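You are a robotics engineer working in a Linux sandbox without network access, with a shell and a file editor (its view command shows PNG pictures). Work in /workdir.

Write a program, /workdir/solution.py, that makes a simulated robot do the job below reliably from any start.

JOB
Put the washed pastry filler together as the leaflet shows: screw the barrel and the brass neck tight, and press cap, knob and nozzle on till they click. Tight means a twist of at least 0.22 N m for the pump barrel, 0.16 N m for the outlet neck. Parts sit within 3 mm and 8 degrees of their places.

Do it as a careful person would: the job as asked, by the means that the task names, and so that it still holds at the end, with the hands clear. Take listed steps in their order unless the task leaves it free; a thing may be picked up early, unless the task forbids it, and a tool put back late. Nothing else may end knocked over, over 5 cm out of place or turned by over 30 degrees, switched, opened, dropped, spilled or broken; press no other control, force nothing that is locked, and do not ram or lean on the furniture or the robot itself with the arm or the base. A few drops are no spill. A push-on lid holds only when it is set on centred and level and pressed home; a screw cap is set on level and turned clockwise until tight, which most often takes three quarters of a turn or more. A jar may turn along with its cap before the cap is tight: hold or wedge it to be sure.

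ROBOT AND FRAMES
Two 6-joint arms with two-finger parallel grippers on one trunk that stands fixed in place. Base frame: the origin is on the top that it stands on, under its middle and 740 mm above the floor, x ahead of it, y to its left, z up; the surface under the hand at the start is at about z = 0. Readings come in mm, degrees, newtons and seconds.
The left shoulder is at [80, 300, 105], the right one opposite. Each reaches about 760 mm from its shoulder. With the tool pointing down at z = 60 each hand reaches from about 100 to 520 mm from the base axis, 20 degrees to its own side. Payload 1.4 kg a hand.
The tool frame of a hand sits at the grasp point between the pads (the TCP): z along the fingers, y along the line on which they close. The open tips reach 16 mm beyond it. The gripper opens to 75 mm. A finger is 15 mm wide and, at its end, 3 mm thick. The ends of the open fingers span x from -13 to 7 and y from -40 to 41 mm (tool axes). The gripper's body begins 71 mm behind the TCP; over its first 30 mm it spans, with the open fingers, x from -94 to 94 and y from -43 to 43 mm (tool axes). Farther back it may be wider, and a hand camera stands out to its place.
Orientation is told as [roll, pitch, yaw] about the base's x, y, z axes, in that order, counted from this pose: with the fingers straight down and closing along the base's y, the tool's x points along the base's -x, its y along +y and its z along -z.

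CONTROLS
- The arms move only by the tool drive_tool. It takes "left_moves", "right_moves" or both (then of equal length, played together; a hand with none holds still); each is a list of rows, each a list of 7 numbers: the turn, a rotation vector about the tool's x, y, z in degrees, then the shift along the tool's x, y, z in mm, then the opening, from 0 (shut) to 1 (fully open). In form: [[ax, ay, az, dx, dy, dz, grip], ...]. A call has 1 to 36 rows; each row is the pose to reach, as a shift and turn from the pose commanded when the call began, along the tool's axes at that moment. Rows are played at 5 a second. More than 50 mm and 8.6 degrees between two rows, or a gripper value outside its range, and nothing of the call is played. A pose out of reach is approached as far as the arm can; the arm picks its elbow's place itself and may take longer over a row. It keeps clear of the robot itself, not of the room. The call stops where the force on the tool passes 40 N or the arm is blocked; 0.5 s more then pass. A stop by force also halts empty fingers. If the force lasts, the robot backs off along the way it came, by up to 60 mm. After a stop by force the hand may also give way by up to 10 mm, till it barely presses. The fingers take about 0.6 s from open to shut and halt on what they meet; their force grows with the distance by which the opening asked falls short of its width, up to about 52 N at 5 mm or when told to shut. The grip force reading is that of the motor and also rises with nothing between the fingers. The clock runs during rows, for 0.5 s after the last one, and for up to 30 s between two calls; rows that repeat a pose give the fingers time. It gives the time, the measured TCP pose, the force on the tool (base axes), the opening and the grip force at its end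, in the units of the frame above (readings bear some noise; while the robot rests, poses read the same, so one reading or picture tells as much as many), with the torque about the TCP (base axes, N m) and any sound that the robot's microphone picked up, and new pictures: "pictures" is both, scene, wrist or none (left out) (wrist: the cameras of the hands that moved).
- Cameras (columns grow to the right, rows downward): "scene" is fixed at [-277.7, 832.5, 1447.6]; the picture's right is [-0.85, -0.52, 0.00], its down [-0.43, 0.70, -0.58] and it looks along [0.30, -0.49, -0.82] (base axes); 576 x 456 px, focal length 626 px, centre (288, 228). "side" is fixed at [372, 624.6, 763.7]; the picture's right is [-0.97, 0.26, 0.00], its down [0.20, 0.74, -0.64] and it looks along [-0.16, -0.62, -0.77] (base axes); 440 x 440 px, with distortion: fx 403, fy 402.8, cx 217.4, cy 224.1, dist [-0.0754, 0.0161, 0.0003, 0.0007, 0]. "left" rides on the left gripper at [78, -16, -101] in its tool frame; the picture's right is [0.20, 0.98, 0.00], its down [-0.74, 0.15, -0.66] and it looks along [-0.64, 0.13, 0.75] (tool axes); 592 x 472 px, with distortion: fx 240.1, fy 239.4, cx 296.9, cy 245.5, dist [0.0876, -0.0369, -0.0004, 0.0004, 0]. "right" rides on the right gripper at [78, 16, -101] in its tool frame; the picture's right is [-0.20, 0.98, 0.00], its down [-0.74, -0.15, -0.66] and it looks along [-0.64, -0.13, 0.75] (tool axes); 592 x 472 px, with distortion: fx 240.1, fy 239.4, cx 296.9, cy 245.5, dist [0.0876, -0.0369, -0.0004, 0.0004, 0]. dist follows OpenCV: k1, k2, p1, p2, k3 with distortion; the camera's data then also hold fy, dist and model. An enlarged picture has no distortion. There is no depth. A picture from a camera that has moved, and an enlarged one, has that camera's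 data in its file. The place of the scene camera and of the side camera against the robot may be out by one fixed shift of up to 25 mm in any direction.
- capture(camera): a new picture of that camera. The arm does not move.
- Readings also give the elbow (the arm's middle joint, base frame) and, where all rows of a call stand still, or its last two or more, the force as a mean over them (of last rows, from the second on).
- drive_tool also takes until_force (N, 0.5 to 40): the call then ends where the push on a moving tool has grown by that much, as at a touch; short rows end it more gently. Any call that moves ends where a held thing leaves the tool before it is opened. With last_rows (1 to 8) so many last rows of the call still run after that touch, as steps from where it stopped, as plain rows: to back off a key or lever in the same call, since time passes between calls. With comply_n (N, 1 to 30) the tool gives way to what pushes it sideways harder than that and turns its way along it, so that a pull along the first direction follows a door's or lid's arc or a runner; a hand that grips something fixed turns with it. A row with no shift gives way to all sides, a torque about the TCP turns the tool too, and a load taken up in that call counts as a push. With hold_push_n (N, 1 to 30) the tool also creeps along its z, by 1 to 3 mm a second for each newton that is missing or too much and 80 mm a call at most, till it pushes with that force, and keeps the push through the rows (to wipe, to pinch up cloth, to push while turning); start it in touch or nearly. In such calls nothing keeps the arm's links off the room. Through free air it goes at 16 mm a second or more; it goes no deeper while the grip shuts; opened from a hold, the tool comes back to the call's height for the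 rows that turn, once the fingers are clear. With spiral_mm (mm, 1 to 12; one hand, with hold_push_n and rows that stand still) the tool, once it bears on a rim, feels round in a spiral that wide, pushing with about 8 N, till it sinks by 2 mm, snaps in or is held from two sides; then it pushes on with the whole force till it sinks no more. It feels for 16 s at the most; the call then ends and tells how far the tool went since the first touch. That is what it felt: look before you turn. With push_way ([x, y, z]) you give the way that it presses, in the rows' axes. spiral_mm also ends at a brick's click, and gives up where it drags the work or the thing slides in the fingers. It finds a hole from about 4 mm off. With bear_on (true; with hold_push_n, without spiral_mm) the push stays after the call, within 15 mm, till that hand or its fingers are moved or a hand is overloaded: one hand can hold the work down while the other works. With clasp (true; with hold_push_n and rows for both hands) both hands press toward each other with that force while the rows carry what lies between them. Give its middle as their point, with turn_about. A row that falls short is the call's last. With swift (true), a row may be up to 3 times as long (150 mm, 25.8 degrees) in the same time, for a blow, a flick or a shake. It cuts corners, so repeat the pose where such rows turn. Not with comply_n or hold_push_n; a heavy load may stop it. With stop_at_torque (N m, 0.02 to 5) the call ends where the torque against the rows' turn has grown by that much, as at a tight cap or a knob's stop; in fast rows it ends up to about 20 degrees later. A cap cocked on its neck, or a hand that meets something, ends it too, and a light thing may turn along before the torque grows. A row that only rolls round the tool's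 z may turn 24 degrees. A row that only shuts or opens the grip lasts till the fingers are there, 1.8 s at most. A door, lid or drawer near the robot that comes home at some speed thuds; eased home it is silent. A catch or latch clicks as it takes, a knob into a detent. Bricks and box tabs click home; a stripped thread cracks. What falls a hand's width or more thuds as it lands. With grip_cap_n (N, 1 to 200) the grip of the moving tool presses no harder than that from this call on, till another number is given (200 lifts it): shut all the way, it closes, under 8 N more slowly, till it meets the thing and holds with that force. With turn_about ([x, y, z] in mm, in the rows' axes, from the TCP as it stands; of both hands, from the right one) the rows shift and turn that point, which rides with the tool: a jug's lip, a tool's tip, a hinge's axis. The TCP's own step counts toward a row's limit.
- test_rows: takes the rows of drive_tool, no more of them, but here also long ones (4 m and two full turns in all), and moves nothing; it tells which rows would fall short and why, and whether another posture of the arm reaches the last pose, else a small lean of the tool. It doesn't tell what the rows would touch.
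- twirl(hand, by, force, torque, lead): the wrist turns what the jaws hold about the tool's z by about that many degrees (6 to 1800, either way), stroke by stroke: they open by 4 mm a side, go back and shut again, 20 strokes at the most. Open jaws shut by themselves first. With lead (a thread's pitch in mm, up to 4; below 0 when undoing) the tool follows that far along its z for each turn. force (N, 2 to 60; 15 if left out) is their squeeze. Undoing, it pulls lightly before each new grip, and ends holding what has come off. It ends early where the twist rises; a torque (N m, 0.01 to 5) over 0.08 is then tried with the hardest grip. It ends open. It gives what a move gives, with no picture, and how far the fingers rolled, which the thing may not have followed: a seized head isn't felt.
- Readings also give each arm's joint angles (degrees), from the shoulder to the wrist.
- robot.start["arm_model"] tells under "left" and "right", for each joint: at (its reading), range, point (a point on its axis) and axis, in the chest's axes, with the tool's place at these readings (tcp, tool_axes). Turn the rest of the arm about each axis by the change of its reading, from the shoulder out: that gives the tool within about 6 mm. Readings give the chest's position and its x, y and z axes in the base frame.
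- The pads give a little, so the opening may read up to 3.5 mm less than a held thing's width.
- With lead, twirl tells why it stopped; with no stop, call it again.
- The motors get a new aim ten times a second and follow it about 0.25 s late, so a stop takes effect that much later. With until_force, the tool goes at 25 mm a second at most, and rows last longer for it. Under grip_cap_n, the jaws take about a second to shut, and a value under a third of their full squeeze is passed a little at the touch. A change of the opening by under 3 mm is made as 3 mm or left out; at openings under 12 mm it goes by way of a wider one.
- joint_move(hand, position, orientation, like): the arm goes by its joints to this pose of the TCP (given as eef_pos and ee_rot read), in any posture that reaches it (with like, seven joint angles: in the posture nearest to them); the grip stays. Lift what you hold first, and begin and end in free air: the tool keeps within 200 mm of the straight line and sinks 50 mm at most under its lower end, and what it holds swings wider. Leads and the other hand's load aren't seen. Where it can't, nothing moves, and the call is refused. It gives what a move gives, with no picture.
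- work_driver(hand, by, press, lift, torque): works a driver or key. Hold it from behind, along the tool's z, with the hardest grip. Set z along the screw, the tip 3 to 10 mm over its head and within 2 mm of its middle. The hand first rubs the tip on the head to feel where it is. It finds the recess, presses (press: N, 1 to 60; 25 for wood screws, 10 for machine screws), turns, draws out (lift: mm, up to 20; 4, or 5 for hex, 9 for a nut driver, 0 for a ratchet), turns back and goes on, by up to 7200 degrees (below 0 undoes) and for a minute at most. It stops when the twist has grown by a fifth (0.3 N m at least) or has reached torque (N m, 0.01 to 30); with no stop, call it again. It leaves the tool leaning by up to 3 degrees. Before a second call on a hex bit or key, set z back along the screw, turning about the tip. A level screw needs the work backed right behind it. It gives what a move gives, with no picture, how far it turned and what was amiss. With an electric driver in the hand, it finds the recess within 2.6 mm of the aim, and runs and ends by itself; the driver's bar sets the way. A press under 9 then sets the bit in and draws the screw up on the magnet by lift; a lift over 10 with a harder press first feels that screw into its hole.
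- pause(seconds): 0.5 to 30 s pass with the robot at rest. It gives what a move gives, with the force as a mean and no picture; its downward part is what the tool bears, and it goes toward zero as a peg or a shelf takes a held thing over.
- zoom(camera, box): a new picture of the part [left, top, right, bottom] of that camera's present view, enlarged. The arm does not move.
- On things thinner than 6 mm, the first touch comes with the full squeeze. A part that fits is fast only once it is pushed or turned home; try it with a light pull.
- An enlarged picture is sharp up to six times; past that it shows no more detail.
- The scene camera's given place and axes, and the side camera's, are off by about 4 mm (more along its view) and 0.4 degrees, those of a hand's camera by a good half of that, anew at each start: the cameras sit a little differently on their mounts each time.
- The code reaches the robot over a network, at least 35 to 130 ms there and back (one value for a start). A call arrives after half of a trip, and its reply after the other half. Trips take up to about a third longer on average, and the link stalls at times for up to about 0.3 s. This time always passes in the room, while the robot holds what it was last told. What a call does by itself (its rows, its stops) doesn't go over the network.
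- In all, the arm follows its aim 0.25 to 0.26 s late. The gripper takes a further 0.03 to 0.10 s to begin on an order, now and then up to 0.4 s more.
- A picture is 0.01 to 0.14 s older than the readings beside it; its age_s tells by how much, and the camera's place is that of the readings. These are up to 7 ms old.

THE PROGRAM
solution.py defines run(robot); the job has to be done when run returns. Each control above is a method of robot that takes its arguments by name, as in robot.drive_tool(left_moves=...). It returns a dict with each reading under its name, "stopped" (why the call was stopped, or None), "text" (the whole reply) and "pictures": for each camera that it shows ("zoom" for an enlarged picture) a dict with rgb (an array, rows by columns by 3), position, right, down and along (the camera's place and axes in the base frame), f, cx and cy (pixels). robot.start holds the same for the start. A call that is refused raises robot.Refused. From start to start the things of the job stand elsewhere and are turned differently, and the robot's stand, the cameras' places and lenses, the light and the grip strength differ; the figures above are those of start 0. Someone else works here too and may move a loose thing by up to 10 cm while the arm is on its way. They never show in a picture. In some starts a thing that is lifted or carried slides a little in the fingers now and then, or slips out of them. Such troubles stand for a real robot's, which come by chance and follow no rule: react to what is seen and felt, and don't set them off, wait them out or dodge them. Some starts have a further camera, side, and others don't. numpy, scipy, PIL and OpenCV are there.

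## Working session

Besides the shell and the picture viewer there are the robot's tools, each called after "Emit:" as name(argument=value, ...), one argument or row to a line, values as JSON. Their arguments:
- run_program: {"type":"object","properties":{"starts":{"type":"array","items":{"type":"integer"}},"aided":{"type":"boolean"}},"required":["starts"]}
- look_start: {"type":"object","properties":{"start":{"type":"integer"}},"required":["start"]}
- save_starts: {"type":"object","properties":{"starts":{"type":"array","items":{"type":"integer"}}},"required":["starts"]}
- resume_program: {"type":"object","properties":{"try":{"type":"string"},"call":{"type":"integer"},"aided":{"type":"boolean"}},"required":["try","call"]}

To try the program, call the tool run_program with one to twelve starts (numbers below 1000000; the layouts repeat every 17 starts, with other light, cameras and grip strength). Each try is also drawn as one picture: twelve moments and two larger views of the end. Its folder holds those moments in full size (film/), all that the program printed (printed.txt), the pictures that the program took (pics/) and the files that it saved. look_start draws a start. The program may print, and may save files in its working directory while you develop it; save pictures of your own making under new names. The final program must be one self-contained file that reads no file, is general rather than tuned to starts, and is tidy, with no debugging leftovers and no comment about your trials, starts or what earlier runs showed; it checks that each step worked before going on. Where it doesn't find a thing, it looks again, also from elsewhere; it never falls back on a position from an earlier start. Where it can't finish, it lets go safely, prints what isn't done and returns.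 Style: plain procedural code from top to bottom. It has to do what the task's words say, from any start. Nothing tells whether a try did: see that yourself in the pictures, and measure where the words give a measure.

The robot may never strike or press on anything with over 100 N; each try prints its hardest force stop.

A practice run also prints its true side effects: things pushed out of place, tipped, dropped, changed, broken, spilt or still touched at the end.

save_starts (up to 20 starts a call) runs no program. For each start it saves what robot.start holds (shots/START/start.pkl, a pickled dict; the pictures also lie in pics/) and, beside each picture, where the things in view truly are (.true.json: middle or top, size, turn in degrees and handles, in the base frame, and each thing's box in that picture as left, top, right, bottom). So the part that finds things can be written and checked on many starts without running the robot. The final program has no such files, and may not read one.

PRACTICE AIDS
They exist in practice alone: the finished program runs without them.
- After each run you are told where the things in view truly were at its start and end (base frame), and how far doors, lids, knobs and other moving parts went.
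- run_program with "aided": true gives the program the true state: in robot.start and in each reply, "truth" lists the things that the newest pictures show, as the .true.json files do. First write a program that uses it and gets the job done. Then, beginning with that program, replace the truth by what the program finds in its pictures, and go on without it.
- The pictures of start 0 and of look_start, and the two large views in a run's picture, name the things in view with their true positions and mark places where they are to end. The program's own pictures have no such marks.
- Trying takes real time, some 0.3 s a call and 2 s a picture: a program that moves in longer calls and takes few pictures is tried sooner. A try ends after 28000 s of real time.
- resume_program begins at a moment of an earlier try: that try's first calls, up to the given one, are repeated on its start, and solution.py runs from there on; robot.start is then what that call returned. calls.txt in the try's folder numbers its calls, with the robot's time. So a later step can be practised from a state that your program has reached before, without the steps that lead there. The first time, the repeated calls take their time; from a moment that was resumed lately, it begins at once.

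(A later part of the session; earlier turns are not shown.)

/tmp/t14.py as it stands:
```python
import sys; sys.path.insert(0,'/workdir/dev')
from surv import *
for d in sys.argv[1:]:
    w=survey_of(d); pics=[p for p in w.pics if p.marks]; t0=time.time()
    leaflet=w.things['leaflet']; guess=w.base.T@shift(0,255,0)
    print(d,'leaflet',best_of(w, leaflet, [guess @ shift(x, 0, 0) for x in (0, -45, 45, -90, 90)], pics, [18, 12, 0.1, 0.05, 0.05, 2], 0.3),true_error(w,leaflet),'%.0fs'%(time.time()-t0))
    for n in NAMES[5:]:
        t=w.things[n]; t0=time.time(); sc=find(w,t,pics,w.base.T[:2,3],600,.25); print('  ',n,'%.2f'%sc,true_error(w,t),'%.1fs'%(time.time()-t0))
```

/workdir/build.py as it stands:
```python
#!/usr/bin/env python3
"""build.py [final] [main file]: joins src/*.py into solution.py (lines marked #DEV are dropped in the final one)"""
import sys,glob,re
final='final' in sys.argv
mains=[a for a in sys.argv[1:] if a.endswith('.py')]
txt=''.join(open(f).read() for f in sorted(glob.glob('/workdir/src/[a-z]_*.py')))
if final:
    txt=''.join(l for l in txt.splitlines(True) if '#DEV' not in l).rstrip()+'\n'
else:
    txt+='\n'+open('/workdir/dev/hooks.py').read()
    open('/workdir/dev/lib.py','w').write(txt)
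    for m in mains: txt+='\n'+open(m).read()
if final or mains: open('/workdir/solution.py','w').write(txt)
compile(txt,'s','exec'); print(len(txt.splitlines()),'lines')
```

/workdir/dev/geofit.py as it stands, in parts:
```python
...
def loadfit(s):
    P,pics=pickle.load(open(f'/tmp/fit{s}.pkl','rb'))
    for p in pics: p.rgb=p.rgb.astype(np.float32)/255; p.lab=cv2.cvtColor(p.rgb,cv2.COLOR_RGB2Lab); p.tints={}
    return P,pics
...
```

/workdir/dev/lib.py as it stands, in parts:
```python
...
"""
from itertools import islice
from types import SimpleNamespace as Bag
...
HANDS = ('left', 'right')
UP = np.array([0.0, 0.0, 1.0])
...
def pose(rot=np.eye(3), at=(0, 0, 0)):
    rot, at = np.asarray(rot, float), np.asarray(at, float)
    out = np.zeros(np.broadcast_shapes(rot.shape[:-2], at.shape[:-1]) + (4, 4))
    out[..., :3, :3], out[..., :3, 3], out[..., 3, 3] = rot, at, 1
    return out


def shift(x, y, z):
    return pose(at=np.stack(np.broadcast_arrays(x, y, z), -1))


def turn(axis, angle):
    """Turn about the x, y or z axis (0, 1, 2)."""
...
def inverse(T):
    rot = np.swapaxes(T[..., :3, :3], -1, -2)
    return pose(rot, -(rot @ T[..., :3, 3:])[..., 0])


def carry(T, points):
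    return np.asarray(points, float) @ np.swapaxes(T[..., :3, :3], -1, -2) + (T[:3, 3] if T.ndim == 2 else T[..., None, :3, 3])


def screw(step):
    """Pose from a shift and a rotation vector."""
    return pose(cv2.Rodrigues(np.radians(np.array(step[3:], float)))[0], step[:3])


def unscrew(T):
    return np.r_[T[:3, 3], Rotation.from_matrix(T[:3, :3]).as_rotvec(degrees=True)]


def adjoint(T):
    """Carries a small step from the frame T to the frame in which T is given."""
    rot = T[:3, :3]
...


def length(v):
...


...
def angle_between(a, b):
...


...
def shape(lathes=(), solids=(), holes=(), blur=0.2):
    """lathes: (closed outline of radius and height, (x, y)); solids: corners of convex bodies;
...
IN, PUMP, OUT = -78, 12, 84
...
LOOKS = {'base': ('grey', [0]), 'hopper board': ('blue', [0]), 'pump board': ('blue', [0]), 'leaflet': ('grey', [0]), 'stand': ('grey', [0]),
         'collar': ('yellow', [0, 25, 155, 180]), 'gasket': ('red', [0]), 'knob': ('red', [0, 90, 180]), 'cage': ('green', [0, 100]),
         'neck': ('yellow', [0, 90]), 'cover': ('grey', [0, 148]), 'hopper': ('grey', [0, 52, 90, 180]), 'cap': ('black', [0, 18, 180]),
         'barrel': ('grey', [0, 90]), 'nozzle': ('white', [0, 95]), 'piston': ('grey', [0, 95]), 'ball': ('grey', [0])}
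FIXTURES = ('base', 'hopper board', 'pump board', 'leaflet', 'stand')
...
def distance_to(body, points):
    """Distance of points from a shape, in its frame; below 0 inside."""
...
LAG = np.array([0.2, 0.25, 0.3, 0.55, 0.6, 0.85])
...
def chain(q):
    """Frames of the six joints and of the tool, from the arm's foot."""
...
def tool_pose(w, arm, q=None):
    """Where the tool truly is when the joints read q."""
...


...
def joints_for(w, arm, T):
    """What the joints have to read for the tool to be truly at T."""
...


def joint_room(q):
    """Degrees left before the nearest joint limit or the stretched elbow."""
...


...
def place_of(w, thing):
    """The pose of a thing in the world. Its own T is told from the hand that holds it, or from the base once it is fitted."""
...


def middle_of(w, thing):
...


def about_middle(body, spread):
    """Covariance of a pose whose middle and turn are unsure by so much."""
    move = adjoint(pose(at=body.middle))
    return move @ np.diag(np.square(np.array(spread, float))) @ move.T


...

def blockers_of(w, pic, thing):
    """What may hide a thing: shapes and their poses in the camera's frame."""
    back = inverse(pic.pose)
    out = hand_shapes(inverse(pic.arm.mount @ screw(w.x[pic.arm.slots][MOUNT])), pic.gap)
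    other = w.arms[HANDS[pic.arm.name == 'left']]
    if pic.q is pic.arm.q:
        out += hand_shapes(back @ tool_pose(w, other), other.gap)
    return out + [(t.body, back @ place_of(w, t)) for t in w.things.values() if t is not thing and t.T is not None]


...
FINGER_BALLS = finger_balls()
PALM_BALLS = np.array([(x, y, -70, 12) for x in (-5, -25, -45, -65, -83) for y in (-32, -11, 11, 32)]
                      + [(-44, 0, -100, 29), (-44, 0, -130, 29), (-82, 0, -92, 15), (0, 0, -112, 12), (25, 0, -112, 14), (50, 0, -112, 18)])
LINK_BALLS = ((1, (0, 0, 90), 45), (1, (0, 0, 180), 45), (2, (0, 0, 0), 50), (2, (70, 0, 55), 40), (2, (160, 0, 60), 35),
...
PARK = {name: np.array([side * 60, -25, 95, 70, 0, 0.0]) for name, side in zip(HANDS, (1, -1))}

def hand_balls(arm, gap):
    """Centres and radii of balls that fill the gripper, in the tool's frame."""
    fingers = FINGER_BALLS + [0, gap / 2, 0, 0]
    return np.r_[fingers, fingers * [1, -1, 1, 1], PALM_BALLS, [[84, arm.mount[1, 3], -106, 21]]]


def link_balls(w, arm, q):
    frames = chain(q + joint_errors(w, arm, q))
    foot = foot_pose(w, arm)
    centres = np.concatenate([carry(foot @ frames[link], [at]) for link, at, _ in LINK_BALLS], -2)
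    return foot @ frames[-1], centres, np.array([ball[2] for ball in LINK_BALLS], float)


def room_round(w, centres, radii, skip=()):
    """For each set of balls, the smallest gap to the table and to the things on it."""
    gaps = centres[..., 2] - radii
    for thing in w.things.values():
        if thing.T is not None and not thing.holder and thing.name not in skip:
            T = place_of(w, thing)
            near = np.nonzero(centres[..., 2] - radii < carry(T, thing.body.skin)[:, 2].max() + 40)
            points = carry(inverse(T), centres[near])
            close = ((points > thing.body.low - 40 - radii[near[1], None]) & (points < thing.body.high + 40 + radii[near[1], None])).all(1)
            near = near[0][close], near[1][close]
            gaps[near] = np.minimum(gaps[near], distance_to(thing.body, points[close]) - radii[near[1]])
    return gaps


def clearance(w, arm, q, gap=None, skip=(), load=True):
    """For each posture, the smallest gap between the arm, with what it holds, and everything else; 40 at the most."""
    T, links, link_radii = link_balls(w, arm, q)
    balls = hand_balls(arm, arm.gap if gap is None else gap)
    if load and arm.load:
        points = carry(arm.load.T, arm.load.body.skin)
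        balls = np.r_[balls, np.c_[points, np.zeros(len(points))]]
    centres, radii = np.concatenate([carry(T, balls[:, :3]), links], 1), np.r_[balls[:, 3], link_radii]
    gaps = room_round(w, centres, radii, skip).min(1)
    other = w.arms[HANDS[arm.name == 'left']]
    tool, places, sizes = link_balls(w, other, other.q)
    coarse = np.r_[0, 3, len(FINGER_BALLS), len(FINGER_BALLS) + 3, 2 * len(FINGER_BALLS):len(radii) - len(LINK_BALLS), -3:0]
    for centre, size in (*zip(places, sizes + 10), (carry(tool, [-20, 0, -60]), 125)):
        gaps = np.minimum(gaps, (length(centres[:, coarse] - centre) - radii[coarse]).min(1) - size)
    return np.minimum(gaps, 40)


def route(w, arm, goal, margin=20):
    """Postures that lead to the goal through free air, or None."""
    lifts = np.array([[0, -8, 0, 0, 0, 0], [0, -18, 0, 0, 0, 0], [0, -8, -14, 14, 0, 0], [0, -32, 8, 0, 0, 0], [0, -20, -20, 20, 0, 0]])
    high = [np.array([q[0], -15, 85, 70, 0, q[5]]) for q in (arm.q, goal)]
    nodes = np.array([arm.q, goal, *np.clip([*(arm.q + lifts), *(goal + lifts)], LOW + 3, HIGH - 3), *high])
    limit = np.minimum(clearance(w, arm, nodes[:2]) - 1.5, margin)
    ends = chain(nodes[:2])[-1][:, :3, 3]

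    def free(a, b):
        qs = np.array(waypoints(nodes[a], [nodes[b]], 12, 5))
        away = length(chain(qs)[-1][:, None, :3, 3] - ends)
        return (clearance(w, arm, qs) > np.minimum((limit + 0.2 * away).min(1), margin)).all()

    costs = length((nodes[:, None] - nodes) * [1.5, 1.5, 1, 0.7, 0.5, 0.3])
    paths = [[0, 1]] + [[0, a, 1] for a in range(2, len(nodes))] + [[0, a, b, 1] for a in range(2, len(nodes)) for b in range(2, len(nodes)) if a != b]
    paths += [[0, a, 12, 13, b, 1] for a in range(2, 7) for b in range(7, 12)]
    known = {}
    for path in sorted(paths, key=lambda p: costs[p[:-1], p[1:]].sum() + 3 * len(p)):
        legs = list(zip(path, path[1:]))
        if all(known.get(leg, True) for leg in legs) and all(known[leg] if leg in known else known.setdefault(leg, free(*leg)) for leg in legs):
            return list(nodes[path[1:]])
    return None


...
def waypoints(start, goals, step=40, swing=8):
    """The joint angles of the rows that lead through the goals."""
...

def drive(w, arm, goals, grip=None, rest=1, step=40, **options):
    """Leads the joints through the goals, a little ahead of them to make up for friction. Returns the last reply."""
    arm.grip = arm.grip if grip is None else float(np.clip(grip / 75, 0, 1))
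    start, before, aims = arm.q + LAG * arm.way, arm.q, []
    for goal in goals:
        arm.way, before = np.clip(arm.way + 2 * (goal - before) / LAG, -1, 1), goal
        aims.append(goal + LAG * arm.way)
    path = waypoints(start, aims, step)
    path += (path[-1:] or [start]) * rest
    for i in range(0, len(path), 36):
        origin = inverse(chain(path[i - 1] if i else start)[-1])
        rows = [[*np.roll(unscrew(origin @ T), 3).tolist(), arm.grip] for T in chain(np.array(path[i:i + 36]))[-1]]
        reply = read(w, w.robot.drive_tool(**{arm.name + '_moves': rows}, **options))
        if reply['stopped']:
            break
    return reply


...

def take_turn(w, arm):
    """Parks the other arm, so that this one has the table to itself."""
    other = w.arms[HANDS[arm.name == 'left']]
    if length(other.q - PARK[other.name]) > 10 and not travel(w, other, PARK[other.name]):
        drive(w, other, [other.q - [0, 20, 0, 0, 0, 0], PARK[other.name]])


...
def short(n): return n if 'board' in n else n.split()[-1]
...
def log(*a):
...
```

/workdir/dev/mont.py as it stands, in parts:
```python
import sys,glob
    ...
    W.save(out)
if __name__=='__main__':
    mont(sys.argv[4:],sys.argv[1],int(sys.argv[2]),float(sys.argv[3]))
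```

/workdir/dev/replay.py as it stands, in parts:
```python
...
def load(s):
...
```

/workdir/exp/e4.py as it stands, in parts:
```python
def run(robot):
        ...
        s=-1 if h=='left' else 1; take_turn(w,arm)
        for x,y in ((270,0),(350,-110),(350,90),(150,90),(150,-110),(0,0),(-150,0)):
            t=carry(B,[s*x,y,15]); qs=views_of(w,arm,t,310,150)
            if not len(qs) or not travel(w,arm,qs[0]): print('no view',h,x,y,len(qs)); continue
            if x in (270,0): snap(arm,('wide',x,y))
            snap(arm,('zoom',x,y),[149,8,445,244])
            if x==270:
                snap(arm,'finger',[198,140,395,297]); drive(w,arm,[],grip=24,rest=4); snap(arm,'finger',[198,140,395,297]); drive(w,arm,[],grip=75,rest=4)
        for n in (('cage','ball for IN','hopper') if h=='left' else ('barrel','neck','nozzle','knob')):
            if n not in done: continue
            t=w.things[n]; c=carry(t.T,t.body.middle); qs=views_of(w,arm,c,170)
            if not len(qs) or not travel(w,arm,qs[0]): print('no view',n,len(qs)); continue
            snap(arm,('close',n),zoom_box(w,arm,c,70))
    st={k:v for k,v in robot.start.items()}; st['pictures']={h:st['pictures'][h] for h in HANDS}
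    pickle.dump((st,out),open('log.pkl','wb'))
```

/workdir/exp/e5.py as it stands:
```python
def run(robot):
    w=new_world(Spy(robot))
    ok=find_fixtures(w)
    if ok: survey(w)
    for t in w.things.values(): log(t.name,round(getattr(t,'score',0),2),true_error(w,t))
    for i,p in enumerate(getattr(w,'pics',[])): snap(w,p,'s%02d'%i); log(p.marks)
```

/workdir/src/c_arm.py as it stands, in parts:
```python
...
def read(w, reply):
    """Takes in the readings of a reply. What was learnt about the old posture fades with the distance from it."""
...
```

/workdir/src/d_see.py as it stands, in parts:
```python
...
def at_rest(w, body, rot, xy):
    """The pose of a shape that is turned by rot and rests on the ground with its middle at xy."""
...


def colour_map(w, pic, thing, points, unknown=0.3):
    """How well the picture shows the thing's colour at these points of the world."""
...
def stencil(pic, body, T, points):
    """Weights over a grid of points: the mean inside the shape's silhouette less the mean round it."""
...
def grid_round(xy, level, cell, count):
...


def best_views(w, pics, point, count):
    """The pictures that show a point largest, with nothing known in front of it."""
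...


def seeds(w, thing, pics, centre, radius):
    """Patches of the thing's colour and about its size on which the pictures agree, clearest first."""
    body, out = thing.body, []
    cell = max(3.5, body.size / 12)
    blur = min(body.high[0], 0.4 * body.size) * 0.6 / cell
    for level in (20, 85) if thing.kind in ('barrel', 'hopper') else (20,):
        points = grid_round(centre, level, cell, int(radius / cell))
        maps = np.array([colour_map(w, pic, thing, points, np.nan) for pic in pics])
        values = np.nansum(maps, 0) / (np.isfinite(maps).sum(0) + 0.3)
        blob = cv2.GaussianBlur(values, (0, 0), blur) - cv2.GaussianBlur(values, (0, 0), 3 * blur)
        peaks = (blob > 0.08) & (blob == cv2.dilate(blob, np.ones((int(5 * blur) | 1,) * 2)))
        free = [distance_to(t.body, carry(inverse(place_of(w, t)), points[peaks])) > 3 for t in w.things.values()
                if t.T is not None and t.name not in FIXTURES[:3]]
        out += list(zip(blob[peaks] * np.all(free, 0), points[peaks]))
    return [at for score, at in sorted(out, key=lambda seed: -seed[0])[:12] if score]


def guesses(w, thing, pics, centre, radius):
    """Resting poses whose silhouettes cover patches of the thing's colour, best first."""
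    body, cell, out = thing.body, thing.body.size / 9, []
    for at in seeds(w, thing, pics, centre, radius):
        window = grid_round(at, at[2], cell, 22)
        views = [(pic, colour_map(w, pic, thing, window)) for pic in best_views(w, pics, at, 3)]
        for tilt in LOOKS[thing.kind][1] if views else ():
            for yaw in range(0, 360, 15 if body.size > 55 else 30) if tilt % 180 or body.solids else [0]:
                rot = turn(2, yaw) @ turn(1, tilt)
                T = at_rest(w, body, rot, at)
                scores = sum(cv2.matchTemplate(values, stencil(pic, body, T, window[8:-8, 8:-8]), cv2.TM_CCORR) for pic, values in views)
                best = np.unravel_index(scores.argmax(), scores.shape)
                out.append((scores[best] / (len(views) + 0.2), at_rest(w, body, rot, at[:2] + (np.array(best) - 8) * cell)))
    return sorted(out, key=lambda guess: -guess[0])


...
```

View /tmp/a.png

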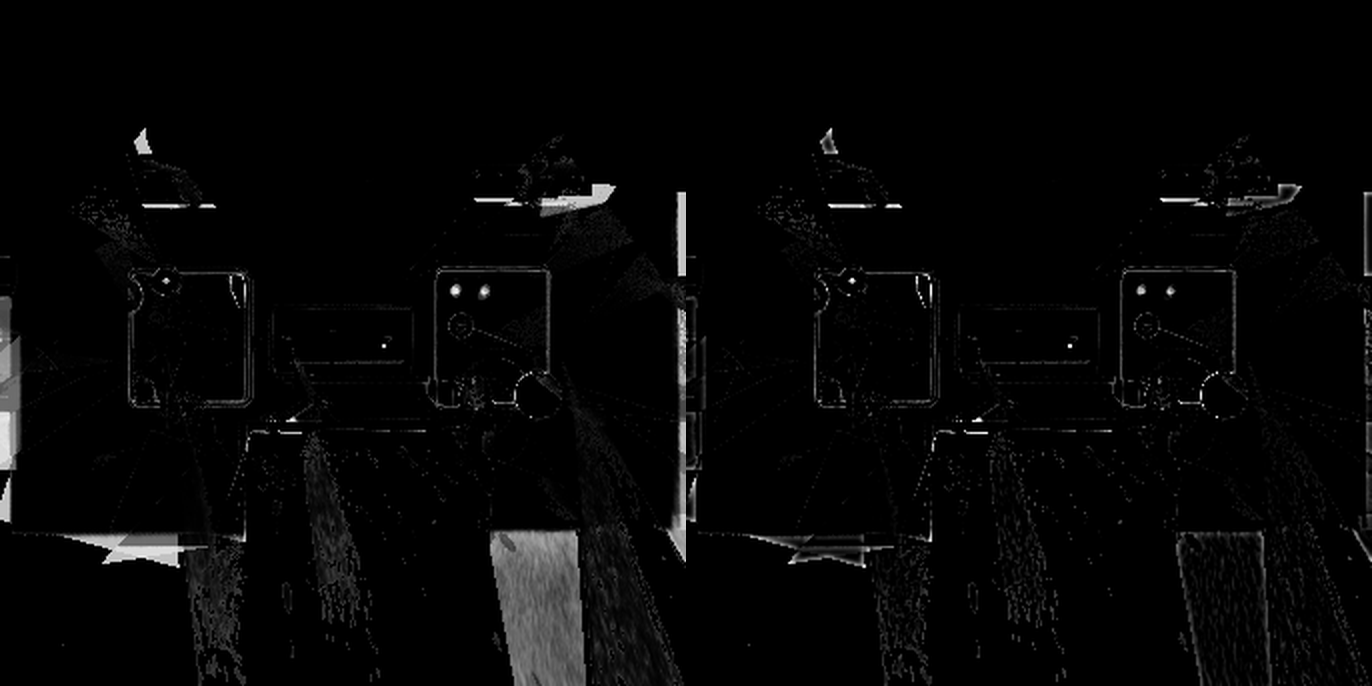

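```bash
cd /workdir; python3 - <<'E'
p='src/d_see.py'; s=open(p).read()
s=s.replace("blur = min(body.high[0], 0.4 * body.size) * 0.6 / cell","blur = max(min(body.high[0], 0.4 * body.size) * 0.6, 4.5) / cell")
s=s.replace("(np.isfinite(maps).sum(0) + 0.3)","(np.isfinite(maps).sum(0) + 0.6)").replace("key=lambda seed: -seed[0])[:12] if score]","key=lambda seed: -seed[0]) if score]")
a=s.index("    for at in seeds(w, thing, pics, centre, radius):"); b=s.index("    return sorted(out, key=lambda guess")
s=s[:a]+'''    rests = [turn(2, yaw) @ turn(1, tilt) for tilt in LOOKS[thing.kind][1]
             for yaw in (range(0, 360, 15 if body.size > 55 else 30) if tilt % 180 or body.solids else [0])]
    for at in seeds(w, thing, pics, centre, radius)[:min(30, 6 + 150 // len(rests))]:
        window = grid_round(at, at[2], cell, 22)
        views = [(pic, colour_map(w, pic, thing, window)) for pic in best_views(w, pics, at, 3)]
        for rot in rests if views else ():
            T = at_rest(w, body, rot, at)
            scores = sum(cv2.matchTemplate(values, stencil(pic, body, T, window[8:-8, 8:-8]), cv2.TM_CCORR) for pic, values in views)
            best = np.unravel_index(scores.argmax(), scores.shape)
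            out.append((scores[best] / (len(views) + 0.2), at_rest(w, body, rot, at[:2] + (np.array(best) - 8) * cell)))
'''+s[b:]
s=s.replace("    for level in (20, 85) if thing.kind in ('barrel', 'hopper') else (20,):","    for level in {'barrel': (25, 85), 'hopper': (40, 90), 'ball': (12, 27)}.get(thing.kind, [20]):")
open(p,'w').write(s)
E
python3 build.py exp/e5.py; export OMP_NUM_THREADS=1 OPENBLAS_NUM_THREADS=1; (python3 /tmp/t14.py 013_start9 > /tmp/o1 2>&1 &  python3 /tmp/t14.py 013_start14 > /tmp/o2 2>&1; wait); paste /tmp/o1 /tmp/o2 | tail -5
```

```text
1082 lines
   barrel 0.52 [-0.3  0.3 -0.7] tilt 90/90 1.6s	   barrel 0.38 [ 2.1  1.8 -3.1] tilt 89/91 1.2s
   nozzle 0.87 [ 0.6 -0.4  1.1] tilt 101/101 1.3s	   nozzle 0.82 [0.8 0.5 0.5] tilt 101/101 0.9s
   piston 0.49 [-0.2  2.4 -2. ] tilt 96/95 1.0s	   piston 0.54 [ 0.6  1.  -0.4] tilt 1/0 1.1s
   ball 0.67 [-0.5 -0.2  1.4] tilt 2/0 1.1s	   ball 0.71 [-0.1  0.5  0. ] tilt 1/0 0.9s
   ball 2 0.61 [-0.3 -0.4 -0.1] tilt 1/0 1.1s	   ball 2 0.66 [0.  0.2 1.6] tilt 1/0 0.9s
```

```bash
cd /workdir; python3 - <<'E'
p='src/d_see.py'; s=open(p).read()
a=s.index("def about_middle"); b=s.index("def blockers_of")
s=s[:a]+'''def spread_about(frame, spread):
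    """Covariance of a pose that is unsure by so much along and about the axes of a frame on it."""
    return adjoint(frame) @ np.diag(np.square(np.array(spread, float))) @ adjoint(frame).T


def about_middle(body, spread):
    return spread_about(pose(at=body.middle), spread)


def put(w, thing, T, spread, holder=None, fitted=False):
    """Believes a thing to be at T, apart from all that was known before."""
    thing.T, thing.holder, thing.fitted = T, holder, fitted
    w.P[thing.slots] = w.P[:, thing.slots] = 0
    unsettle(w, thing, spread)


def unsettle(w, thing, spread):
    """Adds doubt to a thing's pose: along its own axes, or along the tool's at the pads if it is held."""
    frame = inverse(thing.T) @ shift(0, 0, 8) if thing.holder else pose(at=thing.body.middle)
    w.P[np.ix_(thing.slots, thing.slots)] += spread_about(frame, spread)


'''+s[b:]
open(p,'w').write(s)

p='src/e_room.py'; s=open(p).read()
a=s.index("def hand_balls"); b=s.index("def link_balls")
s=s[:a]+'''def hand_balls(arm, gap):
    """Centres and radii of balls that fill the gripper, in the tool's frame, for one opening or for many."""
    balls = np.r_[FINGER_BALLS, FINGER_BALLS * [1, -1, 1, 1], PALM_BALLS, [[84, arm.mount[1, 3], -106, 25]]]
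    sides = np.r_[np.repeat([0.5, -0.5], len(FINGER_BALLS)), np.zeros(len(PALM_BALLS) + 1)]
    return balls + np.multiply.outer(gap, np.outer(sides, [0, 1, 0, 0]))


'''+s[b:]
s=s.replace("[(x, y, -70, 12) for x","[(x, y, -72, 16) for x").replace("(-44, 0, -100, 29), (-44, 0, -130, 29), (-82, 0, -92, 15), (0, 0, -112, 12), (25, 0, -112, 14), (50, 0, -112, 18)","(-44, 0, -100, 33), (-44, 0, -130, 33), (-82, 0, -92, 19), (0, 0, -112, 16), (25, 0, -112, 18), (50, 0, -112, 22)")
a=s.index("def clearance"); b=s.index("def route")
s=s[:a]+'''def clearance(w, arm, q, gap=None):
    """For each posture, the smallest gap between the arm and everything else, 40 at the most.

    With no opening given, it is for the hand as it is, with what it holds and the other arm where it stands."""
    T, links, link_radii = link_balls(w, arm, q)
    balls = hand_balls(arm, arm.gap if gap is None else gap)
    if gap is None and arm.load:
        points = carry(arm.load.T, arm.load.body.skin)
        balls = np.r_[balls, np.c_[points, np.zeros(len(points))]]
    centres = np.concatenate([carry(T, balls[..., :3]), links], 1)
    radii = np.r_[balls.reshape(-1, *balls.shape[-2:])[0, :, 3], link_radii]
    gaps = room_round(w, centres, radii).min(1)
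    if gap is None:
        other = w.arms[HANDS[arm.name == 'left']]
        tool, places, sizes = link_balls(w, other, other.q)
        for centre, size in (*zip(places, sizes + 10), (carry(tool, [-20, 0, -60]), 125)):
            gaps = np.minimum(gaps, (length(centres[:, ::-1][:, ::2] - centre) - radii[::-1][::2]).min(1) - size)
    return np.minimum(gaps, 40)


'''+s[b:]
s=s.replace("def room_round(w, centres, radii, skip=()):","def room_round(w, centres, radii):").replace(" and thing.name not in skip","")
open(p,'w').write(s)

p='src/f_move.py'; s=open(p).read()
a=s.index("def drive"); b=s.index("def take_turn")
s=s[:a]+'''def drive(w, arm, goals, grip=None, rest=1, step=40, pressed=False, **options):
    """Leads the joints through the goals, a little ahead of them to make up for friction. Returns the last reply.

    The rows count from where the arm is read to be, or, while it is pressed against something, from its last aim."""
    arm.grip = arm.grip if grip is None else float(np.clip(grip / 75, 0, 1))
    start = arm.aim if pressed else arm.q + LAG * arm.way
    before, aims = start - LAG * arm.way, [start]
    for goal in goals:
        arm.way, before = np.clip(arm.way + 2 * (goal - before) / LAG, -1, 1), goal
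        aims.append(goal + LAG * arm.way)
    path = waypoints(start, aims[1:], step) + aims[-1:] * rest
    for i in range(0, len(path), 36):
        origin = inverse(chain(path[i - 1] if i else start)[-1])
        rows = [[*np.roll(unscrew(origin @ T), 3).tolist(), arm.grip] for T in chain(np.array(path[i:i + 36]))[-1]]
        reply = read(w, w.robot.drive_tool(**{arm.name + '_moves': rows}, **options))
        if reply['stopped']:
            break
    arm.aim = arm.q + LAG * arm.way if reply['stopped'] else aims[-1]
    return reply


def slide(w, arm, T, step=10, **options):
    """Moves the tool in a straight line to T, as far as the arm reaches."""
    here = tool_pose(w, arm, arm.aim - LAG * arm.way if options.get('pressed') else None)
    move = unscrew(inverse(here) @ T)
    count = int(max(length(move[:3]) / step, length(move[3:]) / 5)) + 1
    q = joints_for(w, arm, np.array([here @ screw(move * (i + 1) / count) for i in range(count)]))
    return drive(w, arm, list(takewhile(lambda goal: joint_room(goal) > -1.5, q)), **options)


def miss(w, arm, T):
    """How far the tool is from T, along the world's axes."""
    return tool_pose(w, arm)[:3, 3] - T[:3, 3]


def reach(w, arm, T, within=0.8, **options):
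    """Slides the tool to T and makes good what it falls short. Says whether nothing stopped it."""
    for _ in range(3):
        if slide(w, arm, T, **options)['stopped']:
            return False
        log('   reach', miss(w, arm, T))  #DEV
        if length(miss(w, arm, T)) < within:
            break
    return length(miss(w, arm, T)) < 3 + within


def travel(w, arm, goal, **options):
    """Takes the arm to a posture through free air. Says whether it got there."""
    way = route(w, arm, goal) if joint_room(goal) > -1.5 else None
    if way is None:
        log('no route', arm.q, goal)  #DEV
        return False
    return not drive(w, arm, way, **options)['stopped'] and length(arm.q - goal) < 8


'''+s[b:]
open(p,'w').write(s)
p='src/a_head.py'; s=open(p).read()
s=s.replace("import islice","import islice, takewhile")
open(p,'w').write(s)
E
cat > src/h_plan.py <<'E'
# ---------------------------------------------------------------- choosing grips

# Where the fingers may pinch each kind: heights along its axis, the width there, the stretch that has
# this width, how far the pinch lies off the axis, and whether the part can be fitted in that grip.
PINCHES = {
    'ball': [([8], 16, (8, 8), 0, True)],
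    'cage': [([38], 4, (20, 46), 0, True), ([9], 24, (0, 16), 0, False)],
    'gasket': [([2.5], 39, (0, 5), 0, True)],
    'barrel': [([60], 40, (0, 75), 0, True), ([45, 30, 15], 40, (0, 75), 0, False)],
    'neck': [([23], 32, (11, 33), 0, True)],
    'piston': [([102, 92], 10, (14, 113), 0, True), ([65, 35], 10, (14, 113), 0, False), ([7], 29, (0, 14), 0, False)],
    'cap': [([8], 49, (0, 16), 0, True)],
    'knob': [([13], 32, (6, 20), 0, True)],
    'nozzle': [([12, 16], 23, (0, 20), 0, True)],
    'collar': [([7], 54, (0, 13), 0, True)],
    'hopper': [([77], 3.3, (44, 88), side * 36.2, True) for side in (1, -1)],
    'cover': [([21], 18, (10, 29), 0, True)],
}
LEANS = np.array([0, 10, 20, 30, 37, 44, 51, 58, 66, 90, 114, 122, 129, 136, 143, 150, 165])
SPINS = np.arange(0, 360, 15)


def grips_of(arm, thing):
    """All grips on a thing, as poses of the tool in its frame, apart from the spin about its axis."""
    out = []
    for heights, width, (low, high), aside, final in PINCHES[thing.kind]:
        for height, lean, ahead, spare in product(heights, np.r_[-LEANS[:0:-1], LEANS, 180], (3, 7, 11, 14), (16, 7)):
            G = shift(0, aside, height) @ turn(1, lean + 180) @ shift(1, 0, -ahead)
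            x, _, z = carry(inverse(G), np.outer(np.arange(low, high + 0.5), UP)).T
            touch = ((z < 16) & (z > -12) & (x < 7) & (x > np.interp(z, (-12, 16), (-29, -4.4)))).sum()
            balls = hand_balls(arm, width + 3 + 2 * bool(aside))
            if (distance_to(thing.body, carry(G, balls[:, :3])) > balls[:, 3] - 0.5).all() and (ahead < 14 or thing.kind == 'gasket'):
                cost = 60 / (touch + 4) + 0.25 * ahead + 3 * (spare < 10) + 0.03 * abs(height - thing.body.middle[2])
                out.append((G, width, width + spare, lean, cost, final))
    return Bag(**dict(zip(('G', 'width', 'opening', 'lean', 'cost', 'final'), map(np.array, zip(*out)))))


def grip_costs(w, arm, T, G, opening, lifts, spins=SPINS):
    """The cost of each grip at each spin on a thing at T; endless where the arm can't take it and go straight up by the lifts."""
    tools = (T @ turn(2, spins)) @ G[:, None]
    costs = np.full(tools.shape[:2], np.inf)
    corners = [(x, y, z) for x, z in ((7, 16), (-98, -50), (98, -95)) for y in (-3, 3)]
    ok = np.nonzero(carry(tools, corners)[..., 2].min(-1) > 0)
    q = joints_for(w, arm, tools[ok])
    room = joint_room(q)
    for lift in lifts:
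        room[room > 2] = np.minimum(room[room > 2], joint_room(joints_for(w, arm, shift(0, 0, lift) @ tools[ok][room > 2])))
    ok, q, room = (ok[0][room > 2], ok[1][room > 2]), q[room > 2], room[room > 2]
    for part in np.array_split(np.arange(len(q)), len(q) // 500 + 1) if len(q) else ():
        gaps = clearance(w, arm, q[part], opening[ok[0][part]])
        cost = 10 / np.maximum(gaps, 0.5) + 25 / room[part] + 0.03 * np.abs(q[part, 4]) + 0.01 * np.abs(q[part, 5])
        costs[ok[0][part], ok[1][part]] = np.where(gaps > 0.8, cost, np.inf)
    return costs


def face_up(thing, T):
    """The same pose of a round thing, spun so that its x axis points as far up as it can."""
    return T if thing.kind == 'cage' else T @ turn(2, np.degrees(np.arctan2(T[2, 1], T[2, 0])))


def pick_costs(w, arm, thing, grips):
    """The costs of taking a thing where it lies, and the spins that they are for."""
    spins = SPINS + np.degrees(np.arctan2(thing.T[2, 1], thing.T[2, 0]))
    if thing.kind == 'cage':
        spins = np.r_[spins, 0, 180]
    costs = grip_costs(w, arm, thing.T, grips.G, grips.opening, [45], spins)
    if thing.kind == 'cage':
        costs[grips.width < 10, :-2] = np.inf
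    closing = np.abs((thing.T @ turn(2, spins))[:, 2, 1])
    return costs + grips.cost[:, None] + 25 * closing, spins


def seat_pose(w, step, height):
    """The pose of a step's part with its lower end at this height over the table, in line with what takes it."""
    at = carry(w.base.T, [step.x, 0, height])
    if step.on != 'base':
        T = place_of(w, w.things[step.on])
        at = T[:3, 3] + T[:3, 2] * min(height - T[2, 3], w.things[step.on].body.high[2])
    return pose(w.base.T[:3, :3], [at[0], at[1], height])


def stroke_lengths(costs):
    """For each spin, how far the hand can turn clockwise from it, up to 105 degrees."""
    return 15 * np.cumprod([np.isfinite(np.roll(costs, k, -1)) for k in range(8)], 0).sum(0) - 15


def seat_costs(w, arm, thing, step, G, width):
    """The cost of fitting the part with each grip at each spin."""
    lean = angle_between(-G[:, :3, 2], UP)
    costs = np.full((len(G), len(SPINS)), np.inf)
    ok = lean < step.lean
    lifts = [step.entry + HOVER - step.release, thing.body.high[2] + 18 - G[ok, 2, 3].min(initial=99)]
    costs[ok] = grip_costs(w, arm, seat_pose(w, step, step.release), G[ok], width[ok] + 10, [max(lifts)])
    if step.finish == 'screw':
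        costs = np.where(stroke_lengths(costs) >= 45, costs + (105 - stroke_lengths(costs)) / 4, np.inf)
    return costs + 0.12 * lean[:, None]


def free_spots(w, thing, count):
    """Places on the bare table with room round them, among the things that are known to stand on it."""
    known = np.concatenate([carry(t.T, t.body.skin)[:, :2] for t in map(w.things.get, FIXTURES) if t.T is not None])
    hull = ConvexHull(known).equations
    spots = grid_round((350, 0), 10, 20, 30).reshape(-1, 3)
    spots = spots[((spots[:, :2] @ hull[:, :2].T + hull[:, 2]).max(1) < -20) & (spots[:, 0] > 110)]
    room = np.full(len(spots), 90.0)
    for other in w.things.values():
        if other.T is not None and other is not thing and not other.holder:
            room = np.minimum(room, distance_to(other.body, carry(inverse(place_of(w, other)), spots)))
    wish, out = room - 0.04 * length(spots - w.base.T[:3, 3]), []
    for _ in range(count):
        if room[wish.argmax()] > thing.body.size + 12:
            out.append(spots[wish.argmax()])
        wish -= 60 * np.exp(-(length(spots - spots[wish.argmax()]) / 80) ** 2)
    return out


def plan_grip(w, thing, step):
    """The best arm and grip to take a thing with, and where it may be set down for a better grip."""
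    arms = list(w.arms.values())
    grips = grips_of(arms[0], thing)
    picks = [pick_costs(w, arm, thing, grips) for arm in arms]
    first = np.array([costs.min(1) for costs, _ in picks])
    kept, thing.T = thing.T, None
    last = np.array([seat_costs(w, arm, thing, step, grips.G, grips.width).min(1) for arm in arms]) + np.where(grips.final, 0, np.inf)
    onward, rests = last, []
    for turns in ([np.eye(4)], turn(2, np.arange(0, 360, 45)) @ turn(1, 95 if thing.kind == 'piston' else 90)):
        if (first + onward).min() > (45 if not rests else 90) and np.isfinite(first).any():
            for spot, rot in product(free_spots(w, thing, 8), turns):
                T = at_rest(w, thing.body, rot, spot)
                spins = SPINS if rot[2, 2] > 0.5 else np.array([0, 180])
                costs = [grip_costs(w, arm, T, grips.G, grips.width + 16, [45], spins).min(1) for arm in arms]
                rests.append(Bag(T=T, spins=spins, costs=np.array(costs)))
            for _ in range(3):
                for rest in rests:
                    rest.value = (rest.costs + grips.cost + onward).min() + 20
                onward = np.min([last] + [rest.costs + rest.value for rest in rests], 0)
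    thing.T = kept
    a, g = np.unravel_index((first + onward).argmin(), first.shape)
    log('plan', thing.name, arms[a].name, 'lean', grips.lean[g], 'G', grips.G[g][:3, 3], 'first', first[a, g], 'last', last[a, g], 'onward', onward[a, g], len(rests))  #DEV
    if np.isfinite(first[a, g] + onward[a, g]):
        costs, spins = picks[a]
        return Bag(arm=arms[a], G=turn(2, spins[costs[g].argmin()]) @ grips.G[g], width=grips.width[g], opening=grips.opening[g],
                   direct=last[a, g] <= onward[a, g], rests=rests)
    return None


E
python3 - <<'E'
p='/workdir/src/a_head.py'; s=open(p).read()
s=s.replace("import islice, takewhile","import islice, product, takewhile")
open(p,'w').write(s)
p='/workdir/src/h_plan.py'; s=open(p).read()
a=s.index("def face_up"); b=s.index("def pick_costs")
s=s[:a]+s[b:]
s=s.replace("# Where the fingers may pinch",'''def leaflet_step(name, on, x, entry, release, home, lean, squeeze, finish):
    return Bag(name=name, on=on, x=x, entry=entry, release=release, home=home, lean=lean, squeeze=squeeze, finish=finish)


# The part, what takes it and where along the base; the heights of its lower end as it meets that, is let go
# and is home; how far the hand may lean, how hard it squeezes, and what makes the part fast.
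STEPS = [leaflet_step(*row) for row in (
    ('ball', 'base', IN, 50, 50, 20, 35, 15, 'drop'),
    ('ball 2', 'base', OUT, 50, 50, 20, 35, 15, 'drop'),
    ('cage', 'base', IN, 50, 26, 22, 35, 200, 'drop'),
    ('gasket', 'base', PUMP, 50, 51.5, 32, 5, 5, 'drop'),
    ('barrel', 'base', PUMP, 50, 42, 37, 6, 200, 'screw'),
    ('neck', 'base', OUT, 50, 42, 39, 6, 200, 'screw'),
    ('piston', 'barrel', PUMP, 112, 40, 37, 60, 200, 'set'),
    ('cap', 'piston', PUMP, 152, 102, 102, 50, 200, 'press'),
    ('knob', 'piston', PUMP, 152, 138, 138, 60, 200, 'press'),
    ('nozzle', 'neck', OUT, 84, 72, 72, 60, 200, 'press'),
    ('collar', 'nozzle', OUT, 127, 75, 72, 50, 20, 'set'),
    ('hopper', 'base', IN, 70, 40, 40, 45, 200, 'set'),
    ('cover', 'hopper', IN, 128, 122, 122, 50, 200, 'set'))]
HOVER = 12

# Where the fingers may pinch''')
open(p,'w').write(s)
E
python3 build.py; cat > /tmp/t17.py <<'E'
import sys; sys.path.insert(0,'/workdir/dev')
from surv import *
import lib
lib.log=lambda *a: print(*[np.round(x,1) if isinstance(x,(np.ndarray,float)) else x for x in a],end=' ')
from replay import load
for s in map(int,sys.argv[1:]):
    w,out,tr=load(s); P=pickle.load(open(f'/tmp/fit{s}.pkl','rb'))[0]; P['ball']=P.pop('ball for IN',None); P['ball 2']=P.pop('ball for OUT',None)
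    P.setdefault('leaflet',P['base']@shift(0,256,0))
    for n,T in P.items(): put(w,w.things[n],T,[0]*6)
    for a in w.arms.values(): a.q=PARK[a.name]
    print('start',s)
    for st in STEPS:
        t=w.things[st.name]; t0=time.time()
        if t.T is not None: p=plan_grip(w,t,st); print('%.1fs'%(time.time()-t0),'' if p else 'NONE!!!')
        put(w,t,shift(st.x,0,st.home),[0]*6,fitted=True)
E
export OMP_NUM_THREADS=1 OPENBLAS_NUM_THREADS=1; python3 /tmp/t17.py 0 6
```

```text
1276 lines
start 0
plan ball left lean 0 G [-1.  0. 19.] first 17.2 last 5.4 onward 5.4 0 0.2s 
plan ball 2 left lean -10 G [-2.9  0.  18.7] first 16.8 last 9.9 onward 9.9 0 0.2s 
plan cage left lean -10 G [-2.2  0.  44.7] first 8.5 last 5.1 onward 5.1 0 0.4s 
plan gasket left lean 0 G [-1.   0.  16.5] first 14.9 last 8.1 onward 8.1 0 0.2s 
plan barrel left lean -165 G [-0.8  0.  53. ] first inf last inf onward inf 54 5.3s NONE!!!
plan neck left lean -165 G [ 0.2  0.  19.8] first inf last inf onward inf 72 1.9s NONE!!!
plan piston right lean -37 G [ -2.6   0.  103.8] first 6.2 last 6.6 onward 6.6 0 0.6s 
plan cap right lean -20 G [-4.7  0.  18. ] first 15.1 last 5.3 onward 5.3 0 0.2s 
plan knob left lean 114 G [10.5  0.   9.4] first 28.0 last inf onward 40.9 72 1.8s 
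plan nozzle right lean -90 G [-11.   0.  11.] first 21.9 last inf onward 43.9 72 3.0s 
plan collar right lean 10 G [ 0.9  0.  18. ] first 13.5 last 6.3 onward 6.3 0 0.2s 
plan hopper left lean -30 G [-2.4 36.2 79.1] first 6.5 last 4.6 onward 4.6 0 0.1s 
plan cover left lean -20 G [-4.7  0.  31. ] first 9.6 last 4.3 onward 4.3 0 0.1s 
start 6
plan ball left lean 0 G [-1.  0. 19.] first 17.1 last 6.6 onward 6.6 0 0.3s 
plan ball 2 right lean 10 G [ 0.9  0.  19. ] first 22.5 last 7.9 onward 7.9 0 0.3s 
plan cage left lean -10 G [-2.2  0.  44.7] first 7.6 last 6.0 onward 6.0 0 0.5s 
plan gasket left lean -165 G [ 0.2  0.  -0.7] first inf last inf onward inf 72 1.4s NONE!!!
plan barrel left lean -165 G [-0.8  0.  53. ] first inf last inf onward inf 63 5.6s NONE!!!
plan neck right lean 37 G [ 3.4  0.  29.2] first 12.0 last inf onward 35.0 8 1.1s 
plan piston right lean -37 G [ -2.6   0.  103.8] first 6.2 last 6.4 onward 6.4 0 0.6s 
plan cap right lean -10 G [-2.9  0.  18.7] first 12.8 last 7.2 onward 7.2 0 0.1s 
plan knob left lean -165 G [0.2 0.  9.8] first inf last inf onward inf 72 1.7s NONE!!!
plan nozzle right lean 51 G [ 7.9  0.  19.7] first 12.6 last 11.5 onward 11.5 0 0.5s 
plan collar right lean 10 G [ 0.2  0.  14.1] first 9.0 last 5.5 onward 5.5 0 0.2s 
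plan hopper left lean -30 G [-2.4 36.2 79.1] first 6.5 last 4.8 onward 4.8 0 0.1s 
plan cover left lean -20 G [-4.7  0.  31. ] first 9.6 last 4.6 onward 4.6 0 0.1s 
```

```bash
cd /workdir; cat > /tmp/t18.py <<'E'
import sys; sys.path.insert(0,'/workdir/dev')
from surv import *
from replay import load
def setup(s,name):
    w,out,tr=load(s); P=pickle.load(open(f'/tmp/fit{s}.pkl','rb'))[0]; P['ball']=P.pop('ball for IN',None); P['ball 2']=P.pop('ball for OUT',None)
    P.setdefault('leaflet',P['base']@shift(0,256,0))
    for n,T in P.items(): put(w,w.things[n],T,[0]*6)
    for a in w.arms.values(): a.q=PARK[a.name]
    for st in STEPS:
        if st.name==name: return w,w.things[name],st
        put(w,w.things[st.name],shift(st.x,0,st.home),[0]*6,fitted=True)
if __name__=='__main__':
  for a in sys.argv[1:]:
    s,name=a.split(':'); w,t,st=setup(int(s),name); print(a,middle_of(w,t),t.T[:3,2])
    for arm in w.arms.values():
        g=grips_of(arm,t); f=pick_costs(w,arm,t,g)[0].min(1); T=t.T; t.T=None; l=seat_costs(w,arm,t,st,g.G,g.width).min(1); t.T=T
        print('  ',arm.name,'first',sorted(set(g.lean[np.isfinite(f)].tolist())),'last',sorted(set(g.lean[np.isfinite(l)&g.final].tolist())))
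E
python3 /tmp/t18.py 0:barrel 0:neck 6:gasket 6:barrel 6:knob 0:knob 0:nozzle
```

```text
0:barrel [ 479. -165.   20.] [-0.08  1.    0.  ]
   left first [44, 58] last []
   right first [-136, -129, -122, -114, -90, 66, 90, 114, 122] last []
0:neck [ 226. -130.   16.] [ 0.92 -0.39 -0.  ]
   left first [-136, -129, -122, -114, -90] last []
   right first [-136, -129, -122, -114, -90, 90, 114, 122] last [0]
6:gasket [308. 130.  23.] [0. 0. 1.]
   left first [-51, -44, -37, -30, -20, -10, 0, 10, 20, 30, 37] last []
   right first [-51, -44, -37, -30, -20, 10, 20, 30] last [0]
6:barrel [ 410. -305.   50.] [0. 0. 1.]
   left first [] last []
   right first [-66, -58, -51, -44, -37, -30, -20, -10, 0, 10, 20, 30, 37, 44, 51, 58] last []
6:knob [ 159. -259.   13.] [-0.  0. -1.]
   left first [-150, 136, 143, 150] last [-58, -51, -44, -37, -30, 30, 37, 44, 51, 58]
   right first [-165, -150, 143, 150, 165, 180] last [-58, -51, -44, -37, -30, -20, -10, 10, 20, 30, 37, 44, 51, 58]
0:knob [ 358. -120.   17.] [-0.02  0.84 -0.55]
   left first [114] last [-58, -51, -44, -37, -30, -20, 20, 30, 37, 44, 51, 58]
   right first [-165, -150, -143, 114, 122, 129, 136, 143, 150] last [-58, -51, -44, -37, -30, -20, 20, 30, 37, 44, 51, 58]
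0:nozzle [ 303. -182.   21.] [ 0.33  0.93 -0.19]
   left first [] last [-58, -51, -44, -37, -30, -20, 20, 30, 37, 44, 51, 58]
   right first [-122, -114, -90, 122, 129] last [-58, -51, -44, -37, -30, -20, -10, 0, 10, 20, 30, 37, 44, 51, 58]
```

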